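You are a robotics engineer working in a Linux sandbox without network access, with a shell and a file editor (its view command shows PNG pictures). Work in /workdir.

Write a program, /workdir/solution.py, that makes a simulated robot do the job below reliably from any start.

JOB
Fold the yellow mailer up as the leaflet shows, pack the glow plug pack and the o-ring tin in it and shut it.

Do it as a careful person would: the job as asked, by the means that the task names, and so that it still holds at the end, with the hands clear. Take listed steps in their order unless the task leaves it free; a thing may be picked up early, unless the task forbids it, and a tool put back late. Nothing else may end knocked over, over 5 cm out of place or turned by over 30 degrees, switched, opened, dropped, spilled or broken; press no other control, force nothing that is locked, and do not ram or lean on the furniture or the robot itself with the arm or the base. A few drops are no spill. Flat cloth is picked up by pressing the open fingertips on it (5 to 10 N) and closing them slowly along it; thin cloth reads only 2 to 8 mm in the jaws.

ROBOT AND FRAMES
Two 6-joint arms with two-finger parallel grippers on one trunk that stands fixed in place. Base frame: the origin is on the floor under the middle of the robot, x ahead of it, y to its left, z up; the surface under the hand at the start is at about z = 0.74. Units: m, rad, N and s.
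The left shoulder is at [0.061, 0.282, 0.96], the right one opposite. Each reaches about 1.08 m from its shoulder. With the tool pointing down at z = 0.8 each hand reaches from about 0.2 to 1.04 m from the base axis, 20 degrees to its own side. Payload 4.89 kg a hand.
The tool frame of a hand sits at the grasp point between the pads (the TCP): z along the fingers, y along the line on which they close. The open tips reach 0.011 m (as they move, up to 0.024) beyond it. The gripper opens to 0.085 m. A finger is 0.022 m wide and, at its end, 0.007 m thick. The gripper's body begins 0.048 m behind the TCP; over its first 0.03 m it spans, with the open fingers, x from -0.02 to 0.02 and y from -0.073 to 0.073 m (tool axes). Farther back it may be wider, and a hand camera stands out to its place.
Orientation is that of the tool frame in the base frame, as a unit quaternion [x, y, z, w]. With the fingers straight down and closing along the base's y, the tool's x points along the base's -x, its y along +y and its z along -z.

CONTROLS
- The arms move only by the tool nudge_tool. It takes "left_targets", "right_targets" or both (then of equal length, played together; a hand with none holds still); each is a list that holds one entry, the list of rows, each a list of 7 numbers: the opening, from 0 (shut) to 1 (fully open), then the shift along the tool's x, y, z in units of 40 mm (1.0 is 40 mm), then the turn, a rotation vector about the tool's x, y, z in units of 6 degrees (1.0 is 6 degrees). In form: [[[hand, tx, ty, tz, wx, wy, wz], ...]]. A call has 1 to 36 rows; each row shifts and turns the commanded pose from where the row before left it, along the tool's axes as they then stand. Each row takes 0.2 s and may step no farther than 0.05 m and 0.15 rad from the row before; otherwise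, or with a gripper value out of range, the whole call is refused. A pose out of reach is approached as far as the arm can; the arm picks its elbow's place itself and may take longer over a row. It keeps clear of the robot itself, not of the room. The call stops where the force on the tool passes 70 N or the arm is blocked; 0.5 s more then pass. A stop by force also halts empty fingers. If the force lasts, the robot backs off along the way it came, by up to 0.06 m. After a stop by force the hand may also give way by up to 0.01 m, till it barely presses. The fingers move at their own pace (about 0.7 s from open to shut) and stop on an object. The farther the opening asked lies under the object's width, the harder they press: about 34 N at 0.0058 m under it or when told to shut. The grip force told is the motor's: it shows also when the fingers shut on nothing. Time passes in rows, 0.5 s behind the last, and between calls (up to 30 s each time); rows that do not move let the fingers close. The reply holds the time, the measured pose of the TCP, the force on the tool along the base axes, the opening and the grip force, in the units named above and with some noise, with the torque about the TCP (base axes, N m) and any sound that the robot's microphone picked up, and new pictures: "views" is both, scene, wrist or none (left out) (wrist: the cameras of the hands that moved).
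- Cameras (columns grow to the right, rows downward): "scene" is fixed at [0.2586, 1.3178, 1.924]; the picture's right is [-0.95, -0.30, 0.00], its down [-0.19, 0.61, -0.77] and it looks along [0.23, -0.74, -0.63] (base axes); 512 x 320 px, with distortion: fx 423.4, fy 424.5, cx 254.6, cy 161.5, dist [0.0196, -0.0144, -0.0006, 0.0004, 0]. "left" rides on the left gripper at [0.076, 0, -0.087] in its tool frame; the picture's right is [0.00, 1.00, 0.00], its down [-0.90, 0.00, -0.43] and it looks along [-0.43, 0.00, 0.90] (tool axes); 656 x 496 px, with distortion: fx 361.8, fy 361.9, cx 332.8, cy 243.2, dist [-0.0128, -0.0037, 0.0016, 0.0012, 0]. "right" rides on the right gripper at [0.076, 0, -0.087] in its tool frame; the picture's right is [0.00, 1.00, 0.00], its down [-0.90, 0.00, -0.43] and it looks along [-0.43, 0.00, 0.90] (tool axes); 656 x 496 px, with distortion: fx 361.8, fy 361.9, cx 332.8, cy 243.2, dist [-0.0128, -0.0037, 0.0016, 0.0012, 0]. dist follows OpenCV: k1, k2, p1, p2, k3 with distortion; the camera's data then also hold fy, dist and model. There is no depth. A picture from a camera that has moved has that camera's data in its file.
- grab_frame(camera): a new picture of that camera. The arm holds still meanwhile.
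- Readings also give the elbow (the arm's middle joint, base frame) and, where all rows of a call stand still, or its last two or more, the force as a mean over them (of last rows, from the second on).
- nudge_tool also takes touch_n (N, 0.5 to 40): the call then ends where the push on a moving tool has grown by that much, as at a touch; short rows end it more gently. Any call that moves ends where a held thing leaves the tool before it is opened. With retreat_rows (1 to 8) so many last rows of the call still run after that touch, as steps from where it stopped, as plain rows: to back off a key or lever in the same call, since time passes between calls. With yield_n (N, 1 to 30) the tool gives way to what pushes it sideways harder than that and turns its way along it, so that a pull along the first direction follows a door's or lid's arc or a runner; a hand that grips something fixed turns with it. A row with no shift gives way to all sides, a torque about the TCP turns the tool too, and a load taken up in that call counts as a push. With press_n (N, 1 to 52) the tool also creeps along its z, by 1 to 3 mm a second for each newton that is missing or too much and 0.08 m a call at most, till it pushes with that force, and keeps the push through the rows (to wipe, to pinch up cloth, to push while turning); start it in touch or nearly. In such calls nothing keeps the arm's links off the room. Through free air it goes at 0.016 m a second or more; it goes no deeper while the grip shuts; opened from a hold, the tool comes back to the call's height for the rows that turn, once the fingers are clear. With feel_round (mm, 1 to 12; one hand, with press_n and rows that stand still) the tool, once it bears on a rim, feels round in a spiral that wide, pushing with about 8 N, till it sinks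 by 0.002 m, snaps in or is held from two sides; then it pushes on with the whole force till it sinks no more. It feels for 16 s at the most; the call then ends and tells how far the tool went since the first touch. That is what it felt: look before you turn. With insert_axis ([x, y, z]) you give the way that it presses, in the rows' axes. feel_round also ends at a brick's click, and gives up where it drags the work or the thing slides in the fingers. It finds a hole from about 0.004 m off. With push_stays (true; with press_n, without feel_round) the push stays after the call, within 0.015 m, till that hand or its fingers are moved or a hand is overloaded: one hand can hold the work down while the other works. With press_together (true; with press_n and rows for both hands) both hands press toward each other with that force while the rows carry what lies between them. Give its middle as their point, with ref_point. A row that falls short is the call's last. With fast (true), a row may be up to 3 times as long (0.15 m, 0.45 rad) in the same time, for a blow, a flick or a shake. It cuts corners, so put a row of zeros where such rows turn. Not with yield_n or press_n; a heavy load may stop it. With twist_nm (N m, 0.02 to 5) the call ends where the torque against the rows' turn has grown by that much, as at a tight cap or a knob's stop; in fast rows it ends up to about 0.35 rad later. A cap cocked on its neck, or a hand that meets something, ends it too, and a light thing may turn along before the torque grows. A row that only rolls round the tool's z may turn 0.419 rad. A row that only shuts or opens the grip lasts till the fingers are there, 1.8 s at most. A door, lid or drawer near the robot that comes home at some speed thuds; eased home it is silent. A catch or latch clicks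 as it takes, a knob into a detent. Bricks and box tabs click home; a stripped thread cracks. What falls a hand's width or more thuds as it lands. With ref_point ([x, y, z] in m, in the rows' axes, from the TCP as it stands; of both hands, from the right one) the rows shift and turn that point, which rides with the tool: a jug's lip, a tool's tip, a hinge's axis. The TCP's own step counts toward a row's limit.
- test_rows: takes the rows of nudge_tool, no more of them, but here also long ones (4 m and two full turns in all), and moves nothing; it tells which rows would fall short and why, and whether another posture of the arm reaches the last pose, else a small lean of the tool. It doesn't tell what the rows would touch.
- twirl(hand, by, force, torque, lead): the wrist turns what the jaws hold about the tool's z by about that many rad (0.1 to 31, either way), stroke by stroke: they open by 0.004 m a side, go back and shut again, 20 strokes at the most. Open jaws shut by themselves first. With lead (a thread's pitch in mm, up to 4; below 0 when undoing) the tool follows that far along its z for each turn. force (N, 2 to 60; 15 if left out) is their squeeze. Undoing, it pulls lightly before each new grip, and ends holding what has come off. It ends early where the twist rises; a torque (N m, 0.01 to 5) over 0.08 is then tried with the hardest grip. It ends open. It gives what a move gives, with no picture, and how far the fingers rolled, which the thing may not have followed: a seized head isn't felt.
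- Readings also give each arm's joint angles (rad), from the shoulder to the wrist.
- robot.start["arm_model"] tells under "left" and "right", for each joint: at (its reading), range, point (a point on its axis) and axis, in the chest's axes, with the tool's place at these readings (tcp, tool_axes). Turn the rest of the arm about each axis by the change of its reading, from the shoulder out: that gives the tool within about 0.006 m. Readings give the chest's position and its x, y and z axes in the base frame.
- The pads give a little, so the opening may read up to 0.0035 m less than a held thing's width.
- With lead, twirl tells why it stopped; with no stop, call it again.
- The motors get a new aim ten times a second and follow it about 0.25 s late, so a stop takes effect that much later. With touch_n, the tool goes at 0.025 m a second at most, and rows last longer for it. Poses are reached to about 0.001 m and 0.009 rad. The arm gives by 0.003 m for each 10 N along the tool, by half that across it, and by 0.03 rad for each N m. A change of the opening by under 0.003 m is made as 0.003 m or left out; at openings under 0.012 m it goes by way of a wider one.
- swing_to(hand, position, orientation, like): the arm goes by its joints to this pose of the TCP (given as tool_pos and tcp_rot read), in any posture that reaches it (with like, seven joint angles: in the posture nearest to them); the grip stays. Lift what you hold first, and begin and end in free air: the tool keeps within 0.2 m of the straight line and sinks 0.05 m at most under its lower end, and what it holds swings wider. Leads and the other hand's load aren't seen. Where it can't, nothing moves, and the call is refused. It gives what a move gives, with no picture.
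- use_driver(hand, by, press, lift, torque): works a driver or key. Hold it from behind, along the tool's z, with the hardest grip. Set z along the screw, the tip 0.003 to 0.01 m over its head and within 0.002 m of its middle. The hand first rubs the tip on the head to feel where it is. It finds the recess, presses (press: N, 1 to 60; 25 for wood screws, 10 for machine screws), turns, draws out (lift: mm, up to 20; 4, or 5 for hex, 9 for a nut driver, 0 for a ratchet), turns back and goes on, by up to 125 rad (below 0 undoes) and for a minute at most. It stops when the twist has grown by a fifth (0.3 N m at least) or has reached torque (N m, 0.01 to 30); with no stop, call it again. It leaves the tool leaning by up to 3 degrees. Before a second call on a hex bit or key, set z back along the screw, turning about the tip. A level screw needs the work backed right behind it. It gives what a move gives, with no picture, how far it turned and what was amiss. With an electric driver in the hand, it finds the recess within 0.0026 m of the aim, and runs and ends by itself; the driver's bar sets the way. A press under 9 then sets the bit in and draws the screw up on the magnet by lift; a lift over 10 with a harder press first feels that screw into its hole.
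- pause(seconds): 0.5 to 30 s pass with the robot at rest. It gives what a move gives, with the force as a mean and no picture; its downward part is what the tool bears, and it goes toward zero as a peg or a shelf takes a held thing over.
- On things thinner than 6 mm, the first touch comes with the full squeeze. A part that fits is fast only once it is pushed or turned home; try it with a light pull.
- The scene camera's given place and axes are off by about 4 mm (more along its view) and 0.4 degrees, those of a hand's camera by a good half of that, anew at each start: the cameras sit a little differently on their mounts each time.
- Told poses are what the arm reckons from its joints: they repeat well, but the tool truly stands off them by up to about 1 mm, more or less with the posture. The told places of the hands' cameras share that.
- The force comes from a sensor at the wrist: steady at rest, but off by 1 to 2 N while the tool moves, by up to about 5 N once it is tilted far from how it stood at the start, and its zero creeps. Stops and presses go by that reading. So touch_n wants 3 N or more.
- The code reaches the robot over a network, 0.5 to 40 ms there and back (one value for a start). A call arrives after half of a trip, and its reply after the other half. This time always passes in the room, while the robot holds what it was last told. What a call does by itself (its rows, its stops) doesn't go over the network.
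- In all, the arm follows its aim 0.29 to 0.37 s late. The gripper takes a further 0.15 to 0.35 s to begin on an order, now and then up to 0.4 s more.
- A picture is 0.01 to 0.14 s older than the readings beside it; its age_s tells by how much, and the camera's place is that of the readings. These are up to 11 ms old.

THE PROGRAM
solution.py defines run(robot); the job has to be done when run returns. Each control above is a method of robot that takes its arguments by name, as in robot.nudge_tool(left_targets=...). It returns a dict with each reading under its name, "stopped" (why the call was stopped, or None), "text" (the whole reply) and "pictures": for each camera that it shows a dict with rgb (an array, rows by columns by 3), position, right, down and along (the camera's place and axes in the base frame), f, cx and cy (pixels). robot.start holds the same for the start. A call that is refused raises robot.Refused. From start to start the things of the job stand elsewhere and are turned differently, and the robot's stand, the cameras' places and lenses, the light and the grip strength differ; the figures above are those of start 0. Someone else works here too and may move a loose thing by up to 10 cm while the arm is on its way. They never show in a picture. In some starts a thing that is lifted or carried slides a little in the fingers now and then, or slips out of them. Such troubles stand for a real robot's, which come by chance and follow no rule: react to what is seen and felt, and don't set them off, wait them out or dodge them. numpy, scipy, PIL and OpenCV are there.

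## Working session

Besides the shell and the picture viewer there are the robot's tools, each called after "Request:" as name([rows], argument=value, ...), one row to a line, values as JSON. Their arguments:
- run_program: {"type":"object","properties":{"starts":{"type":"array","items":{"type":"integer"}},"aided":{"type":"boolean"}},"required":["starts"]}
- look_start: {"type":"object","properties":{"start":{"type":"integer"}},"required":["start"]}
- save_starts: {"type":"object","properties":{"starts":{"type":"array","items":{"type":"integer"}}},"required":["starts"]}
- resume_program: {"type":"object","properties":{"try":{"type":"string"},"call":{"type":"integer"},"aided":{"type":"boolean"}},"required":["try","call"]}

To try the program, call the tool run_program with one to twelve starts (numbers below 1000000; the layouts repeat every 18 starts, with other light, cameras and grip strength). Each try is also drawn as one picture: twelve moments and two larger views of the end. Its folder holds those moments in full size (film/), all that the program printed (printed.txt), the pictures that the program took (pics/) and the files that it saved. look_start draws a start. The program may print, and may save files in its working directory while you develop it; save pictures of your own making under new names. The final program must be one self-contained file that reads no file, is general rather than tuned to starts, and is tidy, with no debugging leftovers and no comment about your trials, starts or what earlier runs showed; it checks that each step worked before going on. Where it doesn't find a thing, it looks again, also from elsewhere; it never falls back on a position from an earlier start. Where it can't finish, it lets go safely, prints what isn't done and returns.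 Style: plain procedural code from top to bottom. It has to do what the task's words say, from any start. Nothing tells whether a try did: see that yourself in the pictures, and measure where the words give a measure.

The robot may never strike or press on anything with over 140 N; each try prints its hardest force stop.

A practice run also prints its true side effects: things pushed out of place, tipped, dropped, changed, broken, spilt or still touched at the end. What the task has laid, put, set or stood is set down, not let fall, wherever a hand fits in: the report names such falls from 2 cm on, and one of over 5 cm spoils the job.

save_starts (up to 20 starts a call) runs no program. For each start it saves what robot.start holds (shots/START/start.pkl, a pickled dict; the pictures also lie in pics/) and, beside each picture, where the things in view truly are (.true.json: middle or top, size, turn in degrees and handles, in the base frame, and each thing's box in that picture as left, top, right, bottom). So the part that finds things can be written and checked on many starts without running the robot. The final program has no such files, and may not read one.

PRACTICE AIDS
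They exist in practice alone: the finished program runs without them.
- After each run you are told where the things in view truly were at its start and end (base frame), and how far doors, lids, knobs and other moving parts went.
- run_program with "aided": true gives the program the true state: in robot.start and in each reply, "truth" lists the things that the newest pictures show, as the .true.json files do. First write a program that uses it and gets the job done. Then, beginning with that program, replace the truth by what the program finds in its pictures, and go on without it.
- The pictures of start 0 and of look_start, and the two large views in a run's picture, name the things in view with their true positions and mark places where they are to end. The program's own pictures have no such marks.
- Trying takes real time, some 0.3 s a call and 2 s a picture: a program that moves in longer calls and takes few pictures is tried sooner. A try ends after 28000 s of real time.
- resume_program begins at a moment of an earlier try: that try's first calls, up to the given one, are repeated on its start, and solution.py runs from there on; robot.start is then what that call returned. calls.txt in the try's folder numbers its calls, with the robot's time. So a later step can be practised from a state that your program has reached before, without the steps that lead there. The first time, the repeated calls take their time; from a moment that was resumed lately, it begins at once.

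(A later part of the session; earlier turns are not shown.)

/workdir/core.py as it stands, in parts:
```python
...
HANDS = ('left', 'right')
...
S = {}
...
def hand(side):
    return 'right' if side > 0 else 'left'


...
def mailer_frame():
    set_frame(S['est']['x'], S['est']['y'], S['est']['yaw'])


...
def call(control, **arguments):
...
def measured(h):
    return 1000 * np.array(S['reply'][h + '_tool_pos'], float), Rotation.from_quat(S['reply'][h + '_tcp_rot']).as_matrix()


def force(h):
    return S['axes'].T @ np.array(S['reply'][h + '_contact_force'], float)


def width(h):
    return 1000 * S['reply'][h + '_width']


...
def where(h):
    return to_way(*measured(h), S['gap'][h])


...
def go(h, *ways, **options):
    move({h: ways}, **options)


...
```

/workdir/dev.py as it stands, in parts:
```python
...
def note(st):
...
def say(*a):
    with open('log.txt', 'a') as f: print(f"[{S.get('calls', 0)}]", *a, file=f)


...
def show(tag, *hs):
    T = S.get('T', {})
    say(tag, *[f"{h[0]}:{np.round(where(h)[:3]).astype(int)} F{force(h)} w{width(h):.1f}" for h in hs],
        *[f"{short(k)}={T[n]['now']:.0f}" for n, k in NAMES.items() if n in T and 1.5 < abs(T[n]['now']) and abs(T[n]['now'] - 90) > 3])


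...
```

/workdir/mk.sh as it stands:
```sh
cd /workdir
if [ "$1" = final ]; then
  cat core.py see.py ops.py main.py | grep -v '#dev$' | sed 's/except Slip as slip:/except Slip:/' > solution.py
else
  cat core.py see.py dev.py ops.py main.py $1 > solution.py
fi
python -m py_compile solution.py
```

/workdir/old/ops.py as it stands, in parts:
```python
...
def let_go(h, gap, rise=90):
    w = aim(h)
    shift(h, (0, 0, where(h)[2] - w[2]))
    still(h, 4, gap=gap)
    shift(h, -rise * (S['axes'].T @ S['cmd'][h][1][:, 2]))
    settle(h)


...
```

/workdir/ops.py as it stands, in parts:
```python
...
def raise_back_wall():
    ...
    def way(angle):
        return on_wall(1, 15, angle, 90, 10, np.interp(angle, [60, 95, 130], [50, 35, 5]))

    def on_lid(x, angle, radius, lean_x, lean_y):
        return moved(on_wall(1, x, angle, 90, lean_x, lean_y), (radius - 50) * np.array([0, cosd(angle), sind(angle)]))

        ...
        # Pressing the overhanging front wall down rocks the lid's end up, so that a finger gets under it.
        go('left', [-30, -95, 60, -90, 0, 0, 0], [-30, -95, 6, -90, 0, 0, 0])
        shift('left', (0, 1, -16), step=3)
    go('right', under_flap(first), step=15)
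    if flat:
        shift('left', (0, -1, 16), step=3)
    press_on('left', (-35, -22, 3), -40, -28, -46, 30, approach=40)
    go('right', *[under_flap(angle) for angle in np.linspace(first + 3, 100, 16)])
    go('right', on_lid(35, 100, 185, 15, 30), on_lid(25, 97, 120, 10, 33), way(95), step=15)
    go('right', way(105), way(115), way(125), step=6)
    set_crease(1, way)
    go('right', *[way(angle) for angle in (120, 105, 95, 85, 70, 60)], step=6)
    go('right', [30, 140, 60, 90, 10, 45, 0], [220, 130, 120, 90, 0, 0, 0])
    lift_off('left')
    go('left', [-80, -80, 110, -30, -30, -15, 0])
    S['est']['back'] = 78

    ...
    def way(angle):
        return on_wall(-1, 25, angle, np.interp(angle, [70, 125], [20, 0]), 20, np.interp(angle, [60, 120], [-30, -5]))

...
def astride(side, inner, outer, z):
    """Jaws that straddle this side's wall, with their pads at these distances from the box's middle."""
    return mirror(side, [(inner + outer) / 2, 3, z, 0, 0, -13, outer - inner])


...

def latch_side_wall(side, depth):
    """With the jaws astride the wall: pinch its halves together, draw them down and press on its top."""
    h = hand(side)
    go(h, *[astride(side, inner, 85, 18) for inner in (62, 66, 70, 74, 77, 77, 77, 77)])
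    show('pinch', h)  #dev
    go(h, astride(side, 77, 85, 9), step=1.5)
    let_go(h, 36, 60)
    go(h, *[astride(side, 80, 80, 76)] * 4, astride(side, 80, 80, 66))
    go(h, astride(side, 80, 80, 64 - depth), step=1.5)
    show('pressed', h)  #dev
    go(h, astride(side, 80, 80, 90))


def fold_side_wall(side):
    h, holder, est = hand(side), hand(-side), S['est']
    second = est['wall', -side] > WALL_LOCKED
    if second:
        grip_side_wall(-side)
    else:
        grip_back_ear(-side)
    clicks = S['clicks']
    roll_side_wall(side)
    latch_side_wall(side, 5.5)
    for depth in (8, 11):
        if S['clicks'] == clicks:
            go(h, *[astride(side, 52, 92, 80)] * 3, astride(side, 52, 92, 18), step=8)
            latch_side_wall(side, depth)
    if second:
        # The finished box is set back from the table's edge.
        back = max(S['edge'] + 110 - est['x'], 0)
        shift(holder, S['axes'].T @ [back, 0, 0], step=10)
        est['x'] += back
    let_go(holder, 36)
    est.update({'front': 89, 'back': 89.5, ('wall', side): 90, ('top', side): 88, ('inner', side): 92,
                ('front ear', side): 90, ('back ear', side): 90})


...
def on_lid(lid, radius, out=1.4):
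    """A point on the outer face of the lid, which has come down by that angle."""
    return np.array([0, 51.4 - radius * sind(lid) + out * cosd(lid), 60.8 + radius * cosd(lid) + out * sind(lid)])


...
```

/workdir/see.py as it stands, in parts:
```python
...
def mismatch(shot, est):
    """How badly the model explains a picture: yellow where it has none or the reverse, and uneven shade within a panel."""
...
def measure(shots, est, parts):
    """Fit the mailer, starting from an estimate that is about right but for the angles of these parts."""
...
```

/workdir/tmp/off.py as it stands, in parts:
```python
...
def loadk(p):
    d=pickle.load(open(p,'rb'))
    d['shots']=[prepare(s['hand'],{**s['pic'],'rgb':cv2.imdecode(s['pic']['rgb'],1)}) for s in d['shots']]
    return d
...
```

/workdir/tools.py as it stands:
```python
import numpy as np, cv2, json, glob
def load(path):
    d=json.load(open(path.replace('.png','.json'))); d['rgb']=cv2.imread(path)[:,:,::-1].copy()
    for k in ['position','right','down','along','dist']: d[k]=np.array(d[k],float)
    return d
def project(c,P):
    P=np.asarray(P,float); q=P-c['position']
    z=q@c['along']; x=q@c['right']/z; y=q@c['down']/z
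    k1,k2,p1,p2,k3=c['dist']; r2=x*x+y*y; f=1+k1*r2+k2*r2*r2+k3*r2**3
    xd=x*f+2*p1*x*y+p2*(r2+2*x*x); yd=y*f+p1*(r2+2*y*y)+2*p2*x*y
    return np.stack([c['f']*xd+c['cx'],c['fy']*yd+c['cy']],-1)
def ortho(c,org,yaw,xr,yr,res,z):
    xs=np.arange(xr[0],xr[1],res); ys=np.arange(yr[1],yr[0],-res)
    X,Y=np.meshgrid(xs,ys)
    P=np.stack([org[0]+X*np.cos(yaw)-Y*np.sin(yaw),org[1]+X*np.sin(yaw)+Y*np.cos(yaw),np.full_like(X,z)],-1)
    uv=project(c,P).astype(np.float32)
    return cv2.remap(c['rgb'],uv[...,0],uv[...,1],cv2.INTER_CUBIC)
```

```bash
cd /workdir && cat runs/030_start15/log.txt | cut -c1-220; cat mont.py; cat tmp/off.py
```

```text
[15] calibrated 0.94 759 136 86 [ 0.2 -0.7  0.1 -1.3]
[15] edge 448.8 -90.0
[21] table 759 136 86 [-0.2 -0.9  0.1 -1.3]
[29] o-ring tin [ 698.  -167.2  116.6] grip 52.8 17.4
[40] table 759 136 86 [-0.4 -0.8  0.1 -1.3]
[50] dragged 574 -11 34 [-0.9 -0.7  0.2 -1.3]
[59] dragged 547 -9 -10 [-0.2 -0.3 -0.  -1.3]
[68] dragged 536 -2 -59 [-0.4 -0.4 -0.2 -1.3]
[77] dragged 536 -1 -84 [-0.3 -1.   0.6 -1.3]
[86] dragged 511 -0 -89 [-0.5 -1.4  0.2 -1.3]
[95] calibrated 0.95 512 0 -89 [-0.1 -0.7  0.2 -2.2]
[113] crease 144.5 r:[ 5 19 36] F[1.  4.7 5.3] w0.0 back=136 lid=-8 lbe=-4 rbe=-4
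[120] look 0.90 509 3 -87 back=78/79 [-0.4 -0.3  0.3 -2.2]
[134] crease 149.5 r:[ 19 -22  32] F[ 0.4 -2.3  5.4] w0.0 front=141 back=78 lfe=-12 rfe=-12
[141] look 0.89 513 3 -85 front=82/84 [ 1.   0.   0.2 -2.2]
[149] swung r:[52 19 21] F[ 0.3 -0.2 -3.4] w0.0 back=79 rbe=138
[154] swung r:[ 52 -20  21] F[-0.2  0.5 -3.3] w0.0 back=76 rfe=149 rbe=81
[161] look 0.89 514 4 -85 rbe=80/81 rfe=82/87 [ 0.3 -0.6  0.3 -2.2]
[169] swung l:[-53  20  21] F[-0.4  1.2  0.9] w0.0 back=71 lbe=141 rbe=81
[174] swung l:[-53 -18  21] F[-0.1  2.4  1.1] w0.0 back=71 lfe=144 lbe=82 rbe=81
[181] look 0.83 513 4 -84 lbe=84/82 lfe=84/84 [ 0.3 -0.   0.6 -2.2]
[193] over l:[-75   4  76] F[0.9 0.8 2.7] w55.2 lt=63 li=12 rfe=87
[195] pinch l:[-80   4  18] F[6.5 2.6 0.7] w10.1 lt=76 li=104 rfe=87
[196] heard click
[201] pressed l:[-79   4  64] F[ 0.6 -1.9 14. ] w0.0 rfe=87
[208] look 0.85 513 4 -83 lwa=92/90 [ 0.8  0.1 -0.4 -2.2]
[219] over r:[75  3 76] F[-0.6  1.2  1.3] w55.7 rt=64 ri=12
[220] stopped: stopped in row 19 (right hand): the held thing left the tool; the commanded pose is now th
[222] pinch r:[81  3 18] F[-0.4  0.4  1.8] w9.6 rt=74 ri=106
[223] heard click
[228] pressed r:[79  4 64] F[ 0.7 -0.4 12.2] w0.0
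[236] look 0.77 559 5 -84 rwa=88/90 [ 0.8  0.4  0.4 -2.2]
[244] glow plug pack [664.5 439.9  56.3] grip 41.5 8.0
[248] down l:[ 1 -9 17] F[0.3 0.7 0.8] w41.5
[253] look 0.81 557 6 -83 [ 2.1  0.6  0.5 -2.2]
[256] glow plug pack inside [ -0.2 -12.2 180.6]
[264] o-ring tin [ 698.8 -345.     0. ] grip 52.8 16.4
[268] down r:[-1 -9 26] F[-0.4  0.3 -0.7] w52.8
[273] look 0.84 557 5 -83 [ 1.7  0.2  0.6 -2.2]
[276] o-ring tin inside [ -4.7 -10.  173.4]
[283] swung l:[-43  19 128] F[-0.5  1.2  1.5] w0.0 lwi=148
[291] look 0.77 557 6 -83 lwi=92/87 [ 1.   0.7 -0.2 -2.2]
[298] swung r:[ 42  20 128] F[-0.5 -1.1 -4.4] w0.0 rwi=150
[306] look 0.80 557 5 -83 rwi=87/88 [ 1.3  0.1 -0.1 -2.2]
[315] bent l:[  0  41 162] F[6.4 3.1 4.8] w3.1 r:[ 71 -33  67] F[-1.8  1.9 16.2] w0.0 flap=85 rt=95 ri=84
[323] look 0.80 561 6 -83 flap=51/48 [ 1.6  0.6 -0.1 -2.2]
[329] squeezed l:[  0  36 136] F[-2.4 -1.1 -0.5] w40.1 r:[ 72 -33  67] F[-0.2 -2.7 18. ] w0.0 flap=113 rt=95 ri=84
[330] lid l:[ -1   5 123] F[-0.8  1.6  1.3] w40.1 r:[ 72 -33  67] F[-0.2 -2.5 18. ] w0.0 lid=21 flap=115 rt=95 ri=84
[332] lid l:[ -1 -23  80] F[2.8 1.6 4.1] w40.3 lid=61 flap=116 rt=95 ri=84
[335] shut l:[ -1 -42  55] F[0.  0.4 2.7] w60.5 rt=95 ri=84
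[339] look 0.74 560 4 -83 lid=92/90 [ 0.8  0.1  0.3 -2.2]
import sys,glob,cv2,numpy as np
# mont.py run [first] [count] [cols] [pattern]
r=sorted(glob.glob(f'/workdir/runs/{int(sys.argv[1]):03d}_*'))[0]
pat=sys.argv[5] if len(sys.argv)>5 else '*'
f=[x for x in sorted(glob.glob(r+f'/pics/{pat}.png')) if '/000_' not in x]
a=int(sys.argv[2]) if len(sys.argv)>2 else 0; n=int(sys.argv[3]) if len(sys.argv)>3 else 6; cols=int(sys.argv[4]) if len(sys.argv)>4 else 3
f=f[a:][:n]
W,H=(520,393) if cols>2 else (656,496)
if cols>3: W,H=400,302
ims=[]
for x in f:
    i=cv2.imread(x)
    i=cv2.resize(i,(W,int(i.shape[0]*W/i.shape[1])),interpolation=cv2.INTER_AREA if i.shape[1]>W else cv2.INTER_CUBIC)
    o=np.zeros((H,W,3),np.uint8); o[:min(H,i.shape[0])]=i[:H]
    cv2.putText(o,x.split('/')[-1][:-4],(4,16),0,0.55,(0,0,255),2); ims.append(o)
while len(ims)%cols: ims.append(np.zeros((H,W,3),np.uint8))
cv2.imwrite('/workdir/tmp/a.png',np.vstack([np.hstack(ims[i:i+cols]) for i in range(0,len(ims),cols)]))
import sys,pickle,json,time,glob
exec(open('/workdir/core.py').read()+open('/workdir/see.py').read())
def truth(s):
    T={}
    for c in ('scene','left','right'):
        for t in json.load(open(f'/workdir/shots/{s}/pics/000_{c}.true.json'))['things']: T[t['name']]=t
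    return T
def draw(shot,est,span=3,zoom=1):
    im=cv2.resize(np.clip(shot['rgb'][...,::-1]*1.2,0,255).astype(np.uint8),None,fx=zoom,fy=zoom,interpolation=cv2.INTER_CUBIC)
    faces=facing(shot,est)
    for name,(R,p) in placed(est).items():
        c=np.array([(x,y,faces[name]) for x,y in PANELS[name][3]])@R.T+p
        cv2.polylines(im,[np.round(16*((project(shot,est,c)+.5)*zoom-.5)).astype(np.int32)],True,(255,0,0),1,cv2.LINE_AA,4)
    return im
def loadk(p):
    d=pickle.load(open(p,'rb'))
    d['shots']=[prepare(s['hand'],{**s['pic'],'rgb':cv2.imdecode(s['pic']['rgb'],1)}) for s in d['shots']]
    return d
NAMES={'front wall':'front','back wall':'back','lid':'lid','tuck flap':'flap'}
for sd,n in((-1,'left'),(1,'right')):
    NAMES.update({f'{n} front ear':('front ear',sd),f'{n} back ear':('back ear',sd),f'{n} lid wing':('wing',sd),f'{n} outer wall':('wall',sd),f'{n} wall top':('top',sd),f'{n} inner wall':('inner',sd)})
def true_est(d):
    e=dict(d['est']); A=d['truth']
    for n,k in NAMES.items():
        if n in A: e[k]=A[n]['now']
    m=A['yellow mailer']; e.update(x=m['centre'][0]*1000,y=m['centre'][1]*1000,yaw=m['yaw'])
    return e
```

```bash
cd /workdir && ls tmp/*.png | head -40; ls start0/pics; cat start0/pics/000_scene.true.json 2>/dev/null | head -c 600; python - <<'E'
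import json
for t in json.load(open('/workdir/shots/0/pics/000_scene.true.json'))['things']:
    if 'mailer' not in t['name'] or t['name']=='yellow mailer' or 'top' in t['name'] or 'inner' in t['name']: print(t)
E
```

```text
tmp/a.png
tmp/b.png
tmp/m_left0.png
tmp/m_left1.png
tmp/m_right0.png
tmp/m_right1.png
tmp/m_scene0.png
tmp/m_scene1.png
000_left.json
000_left.png
000_right.json
000_right.png
000_scene.json
000_scene.png
{'name': 'yellow mailer', 'centre': [0.666, 0.014, 0.741], 'size': [0.166, 0.103, 0.003], 'yaw': -103.0, 'tilt': 0, 'foot_top_z': [0.74, 0.743], 'box': [232, 157, 273, 186]}
{'name': 'glow plug pack', 'centre': [0.641, 0.407, 0.748], 'size': [0.118, 0.042, 0.017], 'yaw': -94.0, 'tilt': 0, 'foot_top_z': [0.74, 0.757], 'box': [215, 225, 239, 256]}
{'name': 'o-ring tin', 'centre': [0.667, -0.318, 0.748], 'size': [0.054, 0.054, 0.017], 'yaw': 173.0, 'tilt': 0, 'foot_top_z': [0.74, 0.757]}
{'name': 'yellow mailer right inner wall', 'centre': [0.626, -0.159, 0.741], 'handles': [[0.621, -0.18, 0.741]], 'moves': 'turns', 'axis': [-0.97, 0.23, 0.0], 'pivot': [0.632, -0.131, 0.741], 'now': -0.0, 'shut_open': [90.0, 0.0], 'box': [261, 142, 285, 156]}
{'name': 'yellow mailer left inner wall', 'centre': [0.707, 0.188, 0.741], 'handles': [[0.711, 0.208, 0.741]], 'moves': 'turns', 'axis': [0.97, -0.23, 0.0], 'pivot': [0.7, 0.16, 0.741], 'now': -0.0, 'shut_open': [90.0, 0.0], 'box': [217, 187, 245, 205]}
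{'name': 'yellow mailer left wall top', 'centre': [0.699, 0.157, 0.741], 'moves': 'turns', 'axis': [0.97, -0.23, 0.0], 'pivot': [0.698, 0.153, 0.741], 'now': -0.0, 'shut_open': [90.0, 0.0], 'box': [225, 186, 246, 196]}
{'name': 'yellow mailer right wall top', 'centre': [0.633, -0.128, 0.741], 'moves': 'turns', 'axis': [-0.97, 0.23, 0.0], 'pivot': [0.634, -0.124, 0.741], 'now': -0.0, 'shut_open': [90.0, 0.0], 'box': [260, 149, 279, 156]}
```

View /workdir/runs/030_start2/film.png

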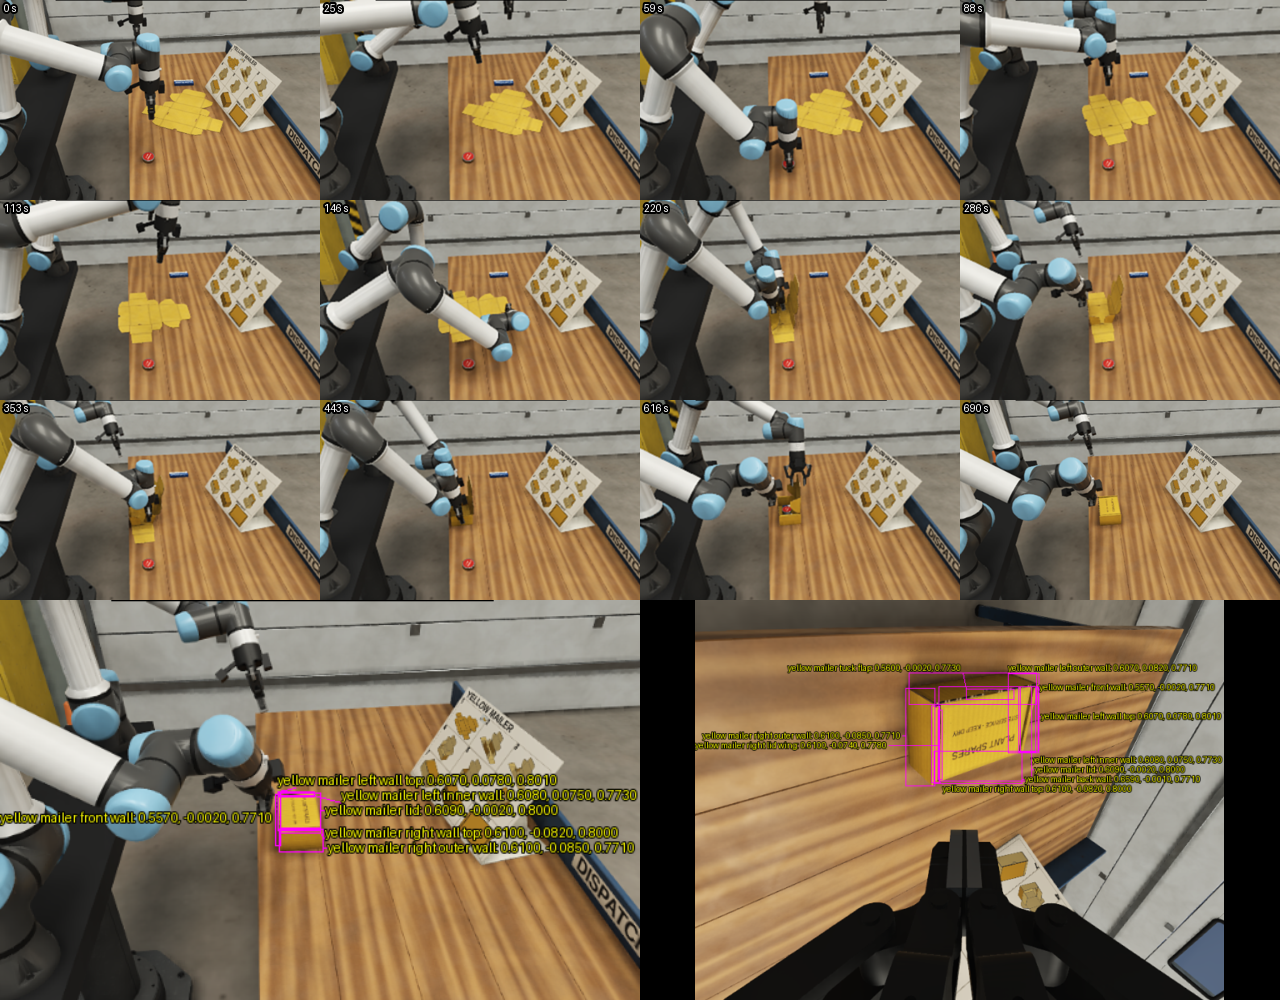

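```bash
cd /workdir && ls pics | head; ls runs | head -8; ls runs/001*/pics | head -20; grep -rn -i leaflet old/*.py lib*.py tools.py | head -5
```

```text
002_start4
003_start4
004_start16
005_start16
006_start16
007_start16
008_start16
009_start16ls: cannot access 'runs/001*/pics': No such file or directory
```

```bash
cd /workdir && ls runs/002_start4/pics runs/003_start4/pics; ls tmp; python mont.py 2 0 6 3
```

```text
runs/003_start4/pics:
018_left.png
a.png
b.png
col.py
col2.py
m_left0.png
m_left1.png
m_right0.png
m_right1.png
m_scene0.png
m_scene1.png
off.py
ov.py
s1.py
s2.py
s3.py
s4.py
s5.pyls: cannot access 'runs/002_start4/pics': No such file or directory
Traceback (most recent call last):
  File "/workdir/mont.py", line 17, in <module>
    cv2.imwrite('/workdir/tmp/a.png',np.vstack([np.hstack(ims[i:i+cols]) for i in range(0,len(ims),cols)]))
                                     ~~~~~~~~~^^^^^^^^^^^^^^^^^^^^^^^^^^^^^^^^^^^^^^^^^^^^^^^^^^^^^^^^^^^^
ValueError: need at least one array to concatenate
```

View /workdir/tmp/a.png

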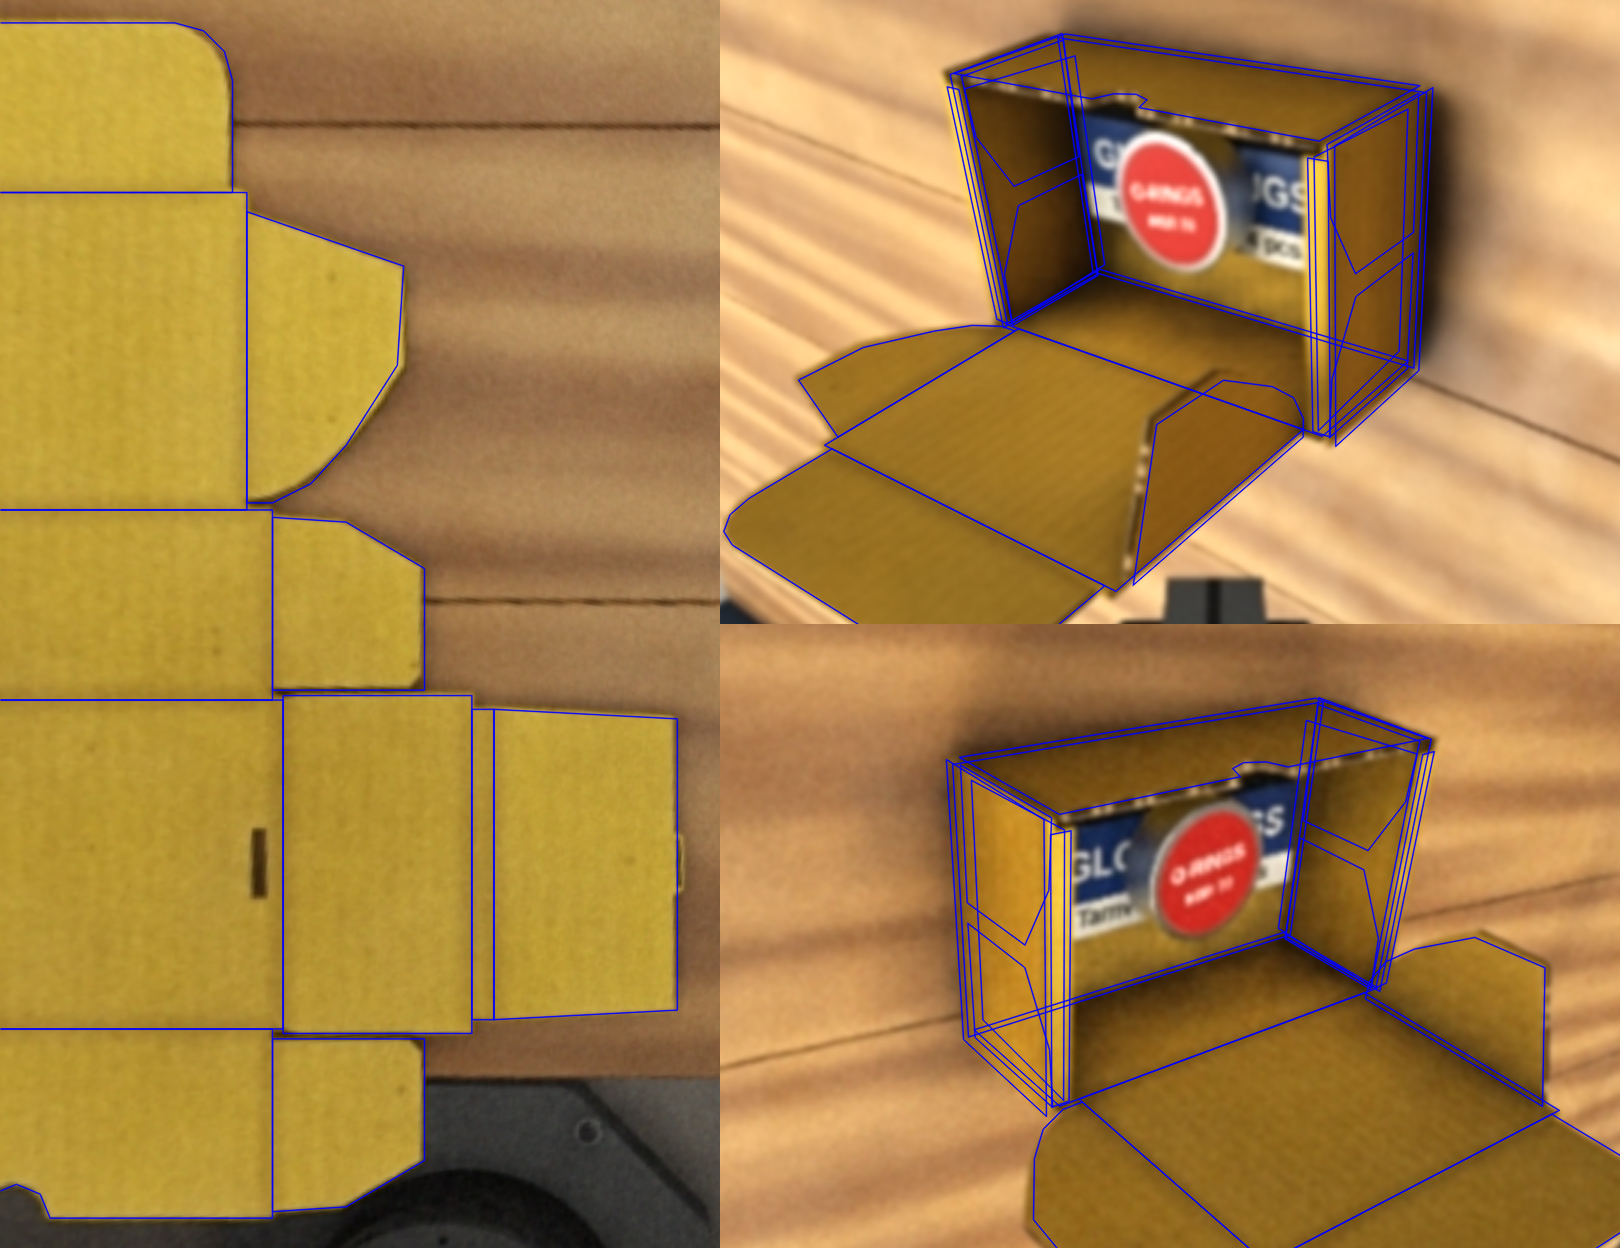

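View /workdir/runs/003_start4/pics/018_left.png

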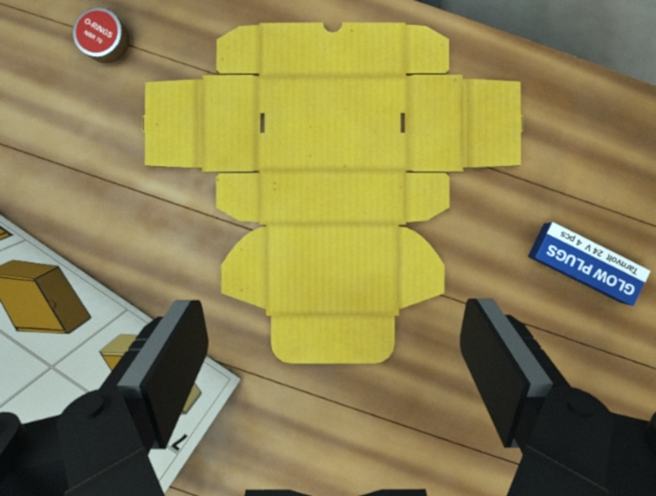

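```bash
cd /workdir && ls runs/002_start4 runs/003_start4 runs/030_start2/pics | head -40; ls runs/*/pics/*.png | wc -l; df -h /workdir | tail -1
```

```text
runs/002_start4:
calls.txt
film.png
printed.txt
solution.py

runs/003_start4:
calls.txt
film.png
pics
printed.txt
solution.py

runs/030_start2/pics:
000_left.json
000_left.png
000_right.json
000_right.png
000_scene.json
000_scene.png
002_left.json
002_left.png
003_right.json
003_right.png
005_left.json
005_left.png
006_right.json
006_right.png
009_left.json
009_left.png
010_right.json
010_right.png
013_left.json
013_left.png
014_right.json
014_right.png
016_left.json
016_left.png
017_right.json
017_right.png
258
/dev/vda        252G  1.7G   80G   3% /
```

```bash
cd /workdir && python - <<'E'
import cv2,numpy as np,glob
f=[ 'runs/030_start2/pics/002_left.png','runs/030_start2/pics/003_right.png','runs/030_start2/pics/005_left.png','runs/030_start2/pics/006_right.png']
i=[cv2.rotate(cv2.imread(x),cv2.ROTATE_180) for x in f]
cv2.imwrite('tmp/a.png',np.vstack([np.hstack(i[:2]),np.hstack(i[2:])]))
E
```

```text
(no output)
```

View /workdir/tmp/a.png

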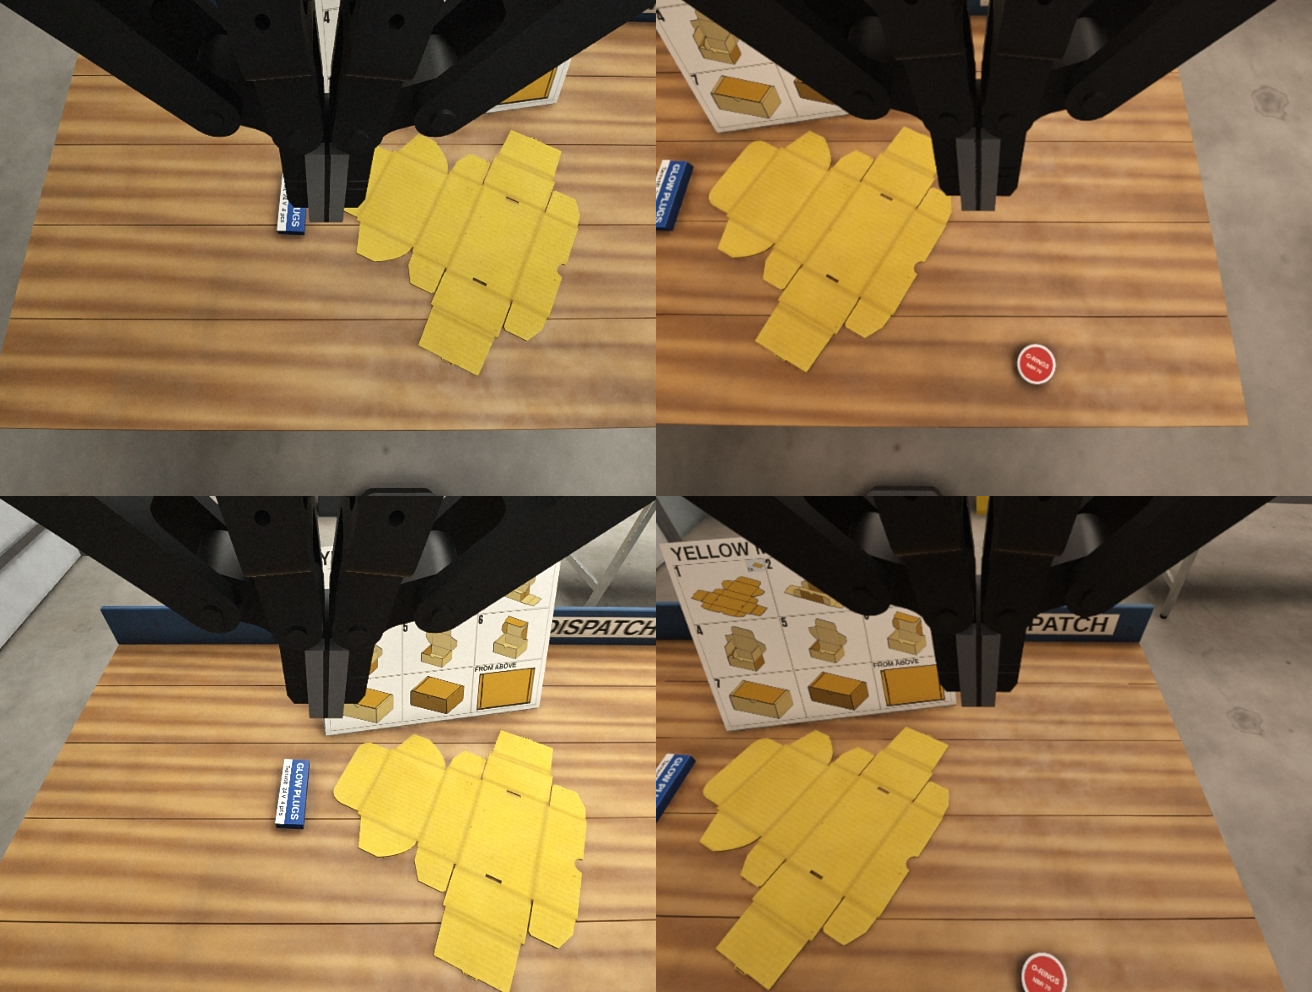

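```bash
cd /workdir && cat t1.py; sed -n 170,210p runs/030_start2/calls.txt | cut -c1-170
```

```text
def run(robot):
    begin(robot); snap('scene'); true_frame()
    S['gap'].update(right=0, left=0)
    go('right', [170, -10, 130, 0, 57, 0, 0])
    bend_flap(-1)
    snap('scene'); true_frame()
    shut_lid(-1)
170 342.7 s grab_frame
171 342.7 s grab_frame
172 346.4 s nudge_tool
173 350.1 s nudge_tool
174 352.2 s nudge_tool
175 353.5 s nudge_tool
176 355.2 s nudge_tool
177 356.4 s nudge_tool
178 358.9 s nudge_tool
179 360.6 s nudge_tool
180 362.3 s nudge_tool
181 364.0 s nudge_tool
182 368.5 s nudge_tool
183 372.0 s nudge_tool
184 377.2 s nudge_tool
185 379.4 s nudge_tool
186 381.6 s nudge_tool
187 382.4 s nudge_tool
188 384.9 s nudge_tool
189 386.0 s nudge_tool
190 387.7 s nudge_tool
191 389.6 s nudge_tool
192 390.5 s nudge_tool
193 393.6 s nudge_tool
194 396.6 s nudge_tool
195 398.7 s nudge_tool
196 399.6 s nudge_tool
197 401.9 s nudge_tool
198 403.0 s nudge_tool
199 404.6 s nudge_tool
200 406.7 s nudge_tool
201 407.6 s nudge_tool
202 408.5 s nudge_tool
203 410.6 s nudge_tool
204 411.9 s nudge_tool
205 414.0 s nudge_tool
206 414.0 s grab_frame
207 414.1 s grab_frame
208 416.6 s nudge_tool
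209 419.6 s nudge_tool
210 421.2 s nudge_tool
```

```bash
cd /workdir && cat > rs.py <<'E'

def begin(robot, pkl, **gaps):
    import pickle
    S.update(robot=robot, reply=robot.start, est=pickle.load(open(pkl, 'rb'))['est'], items={}, clicks=0, carrying=False)
    S.update(told={h: measured(h) for h in HANDS}, gap={h: gaps.get(h, float(np.clip(width(h), 0, 85))) for h in HANDS})
    note(robot.start)
    mailer_frame()
E
python - <<'E'
import pickle
e=pickle.load(open('/workdir/runs/030_start2/k14_look.pkl','rb'))
print(e['call'], e['est'])
E
```

```text
207 {'base': 0.0, 'front': 89, 'back': 89.5, 'lid': np.float64(1.7487800415806058), 'flap': np.float64(-1.5317294042763583), ('front ear', -1): 90, ('back ear', -1): 90, ('wing', -1): np.float64(-0.4170974695812061), ('wall', -1): 90, ('top', -1): 88, ('inner', -1): 92, ('front ear', 1): np.float64(81.0), ('back ear', 1): np.float64(78.18680493058234), ('wing', 1): np.float64(0.3315358346365821), ('wall', 1): 0.0, ('top', 1): 0.0, ('inner', 1): 0.0, ('left', 0): np.float64(1.254103294266749), ('left', 1): np.float64(2.375510616257999), ('left', 2): np.float64(0.20156081658835534), ('left', 3): np.float64(-0.06183112226650988), ('left', 4): np.float64(0.04718570070368351), ('left', 5): np.float64(0.24165747856217284), ('right', 0): np.float64(0.24335936700420382), ('right', 1): np.float64(-1.1284787108801395), ('right', 2): np.float64(2.5258320009346487), ('right', 3): np.float64(0.025294207845717842), ('right', 4): np.float64(-0.07039312167865172), ('right', 5): np.float64(-0.19741641989800365), 'x': np.float64(562.4989149771276), 'y': np.float64(-1.2242479462200326), 'yaw': np.float64(-86.55091204855269), 'blur': np.float64(0.49614264786340123), 'z': np.float64(739.3886374270394)}
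```

```bash
cd /workdir && cat rs.py > t1.py && cat >> t1.py <<'E'

def run(robot):
    begin(robot, '/workdir/runs/030_start2/k14_look.pkl', left=0, right=0)
    def st(tag):
        call('grab_frame', camera='scene'); call('grab_frame', camera='left')
        A = S['ALL']
        say(tag, np.round(where('left')[:3],1), force('left'), force('right'), *[f"{n[5:] if n.startswith('left') else n}={A[n]['now']:.1f}" for n in ('left outer wall','left wall top','left inner wall','left front ear','left back ear','front wall','back wall') if n in A], A['yellow mailer']['tilt'], A['yellow mailer']['foot_top_z'])
    st('begin')
    for x, depth in ((80, 8), (80, 12), (77, 12), (80, 16)):
        go('left', astride(-1, x, x, 66))
        go('left', astride(-1, x, x, 64 - depth), step=1.5)
        st(f'press {x} {depth}')
        go('left', astride(-1, x, x, 80))
        st('free')
E
sh mk.sh t1.py
```

```text
(no output)
```

Request:
resume_program(try="030_start2", call=201, aided=true)

```text
start 2: the program ran to its end; ended at 426 s after 30 calls; force stops 0; side effects: spares mailer right back ear is still touched; picture: runs/031_start2/film.png
truly, at the start (base frame, m): yellow mailer middle [0.774, -0.042, 0.741], turned -28.0 degrees; glow plug pack middle [0.842, 0.278, 0.748], turned 177.0 degrees; yellow mailer inside top [0.776, -0.039, 0.743], turned -28.0 degrees; o-ring tin middle [0.583, -0.308, 0.748], turned -119.0 degrees; yellow mailer front wall middle [0.736, -0.114, 0.741], turned to 0.0 degrees (shut 90.0, open 0.0); yellow mailer left front ear middle [0.646, -0.065, 0.741], turned to -0.0 degrees (shut 90.0, open 0.0); yellow mailer right front ear middle [0.828, -0.16, 0.741], turned to -0.0 degrees (shut 90.0, open 0.0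); yellow mailer left inner wall middle [0.617, 0.041, 0.741], turned to -0.0 degrees (shut 90.0, open 0.0); yellow mailer left lid wing middle [0.766, 0.143, 0.741], turned to 0.0 degrees (shut 90.0, open 0.0); yellow mailer left outer wall middle [0.674, 0.01, 0.741], turned to -0.0 degrees (shut 90.0, open 0.0); yellow mailer left back ear middle [0.72, 0.076, 0.741], turned to 0.0 degrees (shut 90.0, open 0.0); yellow mailer left wall top middle [0.645, 0.026, 0.741], turned to -0.0 degrees (shut 90.0, open 0.0); yellow mailer right outer wall middle [0.874, -0.095, 0.741], turned to -0.0 degrees (shut 90.0, open 0.0); yellow mailer right wall top middle [0.903, -0.11, 0.741], turned to -0.0 degrees (shut 90.0, open 0.0); yellow mailer right inner wall middle [0.931, -0.125, 0.741], turned to -0.0 degrees (shut 90.0, open 0.0); yellow mailer lid middle [0.849, 0.1, 0.741], turned to -0.0 degrees (shut 90.0, open 0.0)
truly, at the end (base frame, m): yellow mailer middle [0.564, -0.002, 0.742], turned -87.0 degrees; glow plug pack middle [0.827, 0.379, 0.748], turned 180.0 degrees; yellow mailer inside top [0.568, -0.002, 0.743], turned -87.0 degrees; o-ring tin middle [0.58, -0.347, 0.748], turned -118.0 degrees; yellow mailer right back ear middle [0.597, -0.08, 0.77], turned to 89.8 degrees (shut 90.0, open 0.0); yellow mailer left wall top middle [0.56, 0.078, 0.8], turned to 94.3 degrees (shut 90.0, open 0.0); yellow mailer right front ear middle [0.539, -0.085, 0.77], turned to 85.3 degrees (shut 90.0, open 0.0); yellow mailer right outer wall middle [0.57, -0.115, 0.742], turned to 0.9 degrees (shut 90.0, open 0.0); yellow mailer left lid wing middle [0.611, 0.094, 0.851], turned to 0.0 degrees (shut 90.0, open 0.0); yellow mailer left inner wall middle [0.56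, 0.074, 0.771], turned to 84.9 degrees (shut 90.0, open 0.0); yellow mailer left outer wall middle [0.56, 0.081, 0.771], turned to 89.5 degrees (shut 90.0, open 0.0); yellow mailer left front ear middle [0.53, 0.076, 0.77], turned to 89.4 degrees (shut 90.0, open 0.0); yellow mailer right lid wing middle [0.621, -0.093, 0.851], turned to 0.0 degrees (shut 90.0, open 0.0); yellow mailer right wall top middle [0.572, -0.148, 0.742], turned to 0.0 degrees (shut 90.0, open 0.0); yellow mailer back wall middle [0.616, 0.001, 0.771], turned to 89.7 degrees (shut 90.0, open 0.0); yellow mailer lid middle [0.616, 0.001, 0.85], turned to 0.5 degrees (shut 90.0, open 0.0)
truly, parts that move: yellow mailer front wall turns from 90 (shut) to 0 (open) degrees: 0 at the start, -2.5 to 137.1 on the way, 81.2 at the end; yellow mailer left front ear turns from 90 (shut) to 0 (open) degrees: -0 at the start, -4.8 to 146.3 on the way, 89.4 at the end; yellow mailer right front ear turns from 90 (shut) to 0 (open) degrees: -0 at the start, -4.8 to 146 on the way, 85.3 at the end; yellow mailer left inner wall turns from 90 (shut) to 0 (open) degrees: -0 at the start, -0 to 110 on the way, 84.9 at the end; yellow mailer left lid wing turns from 90 (shut) to 0 (open) degrees: 0 at the start, 0 to 0 on the way, 0 at the end; yellow mailer left outer wall turns from 90 (shut) to 0 (open) degrees: -0 at the start, -0 to 90.4 on the way, 89.5 at the end; yellow mailer left back ear turns from 90 (shut) to 0 (open) degrees: 0 at the start, -2.6 to 138.2 on the way, 89.4 at the end; yellow mailer left wall top turns from 90 (shut) to 0 (open) degrees: -0 at the start, -0 to 94.5 on the way, 94.3 at the end
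```

```bash
cd /workdir && cat runs/031_start2/log.txt | cut -c1-250
```

```text
[3] begin [-80.3   2.7  89.3] [-0.1 -0.5 -0.1] [-2.8 -1.9  9.5] outer wall=89.6 wall top=81.8 inner wall=97.5 front ear=89.4 back ear=89.4 back wall=89.5 0 [0.74, 0.743]
[7] press 80 8 [-78.8   3.6  64.3] [ 0.7 -2.7 16.4] [-2.6 -1.   9.1] outer wall=89.8 wall top=87.6 inner wall=91.7 front ear=89.5 back ear=89.5 back wall=89.5 0 [0.74, 0.743]
[10] free [-78.9   3.4  80.4] [0.4 0.6 0.2] [-2.6 -1.6  9.6] outer wall=89.5 wall top=87.9 inner wall=91.4 front ear=89.4 back ear=89.4 back wall=89.5 0 [0.74, 0.743]
[14] press 80 12 [-78.2   3.9  63.6] [-0.1 -4.  24.7] [-2.8 -0.3  8.9] outer wall=90.0 wall top=94.5 inner wall=84.8 front ear=89.5 back ear=89.5 back wall=89.5 0 [0.74, 0.743]
[17] free [-79.6   3.9  80. ] [ 0.1 -0.4 -0.1] [-2.  -1.7  9.4] outer wall=89.5 wall top=94.5 inner wall=84.8 front ear=89.4 back ear=89.4 back wall=89.6 0 [0.74, 0.743]
[21] press 77 12 [-75.5   4.2  63.2] [-2.4 -4.5 24.9] [-2.4 -0.4  8.6] outer wall=90.4 wall top=94.4 inner wall=84.9 front ear=90.0 back ear=90.0 back wall=89.6 0 [0.74, 0.743]
[24] free [-76.7   4.   79.8] [ 0.9 -1.2 -0.5] [-1.9 -1.4  9.4] outer wall=89.5 wall top=94.3 inner wall=84.9 front ear=89.4 back ear=89.4 back wall=89.6 0 [0.74, 0.743]
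[28] press 80 16 [-77.8   4.3  63.5] [-1.5 -5.7 34. ] [-2.2  0.3  8.4] outer wall=90.4 wall top=94.4 inner wall=84.9 front ear=90.0 back ear=90.0 back wall=89.6 0 [0.74, 0.743]
[31] free [-79.6   4.3  80.4] [ 0.4 -0.6 -0.6] [-1.2  0.5  9.8] outer wall=89.5 wall top=94.3 inner wall=84.9 front ear=89.4 back ear=89.4 back wall=89.7 0 [0.74, 0.743]
```

```bash
cd /workdir && python - <<'E'
s=open('ops.py').read()
old=s[s.index('def latch_side_wall'):s.index('def fold_side_wall')]
new='''def draw_down(side):
    """With the jaws astride the wall: pinch its halves together and draw the tab down to its slot."""
    h = hand(side)
    go(h, *[astride(side, inner, 85, 18) for inner in (62, 66, 70, 74, 77, 77, 77, 77)])
    show('pinch', h)  #dev
    go(h, astride(side, 77, 85, 9), step=1.5)
    let_go(h, 36, 60)
    go(h, *[astride(side, 80, 80, 76)] * 4)


def press_home(side, depth):
    """Press on the top of a side wall. The arm gives, so each mm of depth adds about 2 N."""
    h = hand(side)
    go(h, astride(side, 80, 80, 66))
    go(h, astride(side, 80, 80, 64 - depth), step=1.5)
    show('pressed', h)  #dev
    go(h, astride(side, 80, 80, 80))


'''
s=s.replace(old,new)
s=s.replace('''    latch_side_wall(side, 5.5)
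    for depth in (8, 11):
        if S['clicks'] == clicks:
            go(h, *[astride(side, 52, 92, 80)] * 3, astride(side, 52, 92, 18), step=8)
            latch_side_wall(side, depth)
''','''    draw_down(side)
    press_home(side, 9)
    for depth in (12, 16):
        if S['clicks'] == clicks:
            go(h, *[astride(side, 52, 92, 80)] * 3, astride(side, 52, 92, 18), step=8)
            draw_down(side)
            press_home(side, depth)
    # The tab clicks as it enters its slot; one more press seats it.
    press_home(side, 10)
''')
s=s.replace("def on_lid(x, angle, radius, lean_x, lean_y):","def behind_lid(x, angle, radius, lean_x, lean_y):").replace("go('right', on_lid(35, 100, 185, 15, 30), on_lid(25, 97, 120, 10, 33), way(95), step=15)","go('right', behind_lid(35, 100, 185, 15, 30), behind_lid(25, 97, 120, 10, 33), way(95), step=15)")
open('ops.py','w').write(s)
E
sh mk.sh
cat > tmp/s6.py <<'E'
exec(open('/workdir/tmp/off.py').read())
for p in sorted(glob.glob('/workdir/runs/030*/k27_look.pkl')+glob.glob('/workdir/runs/030*15/k2[4-9]_look.pkl'))[-4:]:
    d=loadk(p); 
    if d['est']['lid']<80: continue
    S['est']=d['est']
    e,a=measure(d['shots'],d['est'],['lid'])
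    print(p,a,e['lid'],[int(sum(mismatch(s,{**e,'flap':f}) for s in d['shots'])) for f in range(50,125,5)])
    print([int(sum(mismatch(s,{**e,'lid':f}) for s in d['shots'])) for f in range(78,98,2)])
E
python tmp/s6.py
```

```text
/workdir/runs/030_start15/k25_look.pkl 0.7363636363636363 91.5 [2518, 2365, 2195, 2010, 1812, 1574, 1380, 1241, 1241, 1241, 1241, 1240, 1221, 1212, 1212]
[2284, 2092, 1906, 1634, 1291, 1268, 1249, 1257, 1257, 1263]
/workdir/runs/030_start2/k27_look.pkl 0.7374301675977654 88.5 [2843, 2663, 2501, 2314, 2112, 1918, 1715, 1588, 1389, 1388, 1388, 1390, 1386, 1391, 1389]
[2396, 2214, 2031, 1761, 1392, 1390, 1381, 1387, 1398, 1410]
```

```bash
cd /workdir && cat > tmp/s6.py <<'E'
exec(open('/workdir/tmp/off.py').read())
for p in sorted(glob.glob('/workdir/runs/0[23]*/k*_look.pkl')):
    d=pickle.load(open(p,'rb'))
    if d['est']['lid']<80: continue
    d=loadk(p); S['est']=d['est']
    e,a=measure(d['shots'],d['est'],['lid','flap'])
    print(p[14:],round(a,2),e['lid'],e['flap'],'true',d['truth']['lid']['now'])
    print([int(sum(mismatch(s,{**e,'lid':f,'flap':115}) for s in d['shots'])) for f in range(76,98,2)])
E
python tmp/s6.py
```

```text
030_start15/k25_look.pkl 0.74 91.5 90.0 true 89.9
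[1448, 1407, 1366, 1334, 1315, 1289, 1280, 1225, 1229, 1256, 1278]
030_start2/k27_look.pkl 0.74 88.5 88.5 true 90.0
[1568, 1523, 1474, 1448, 1421, 1395, 1400, 1349, 1377, 1404, 1426]
```

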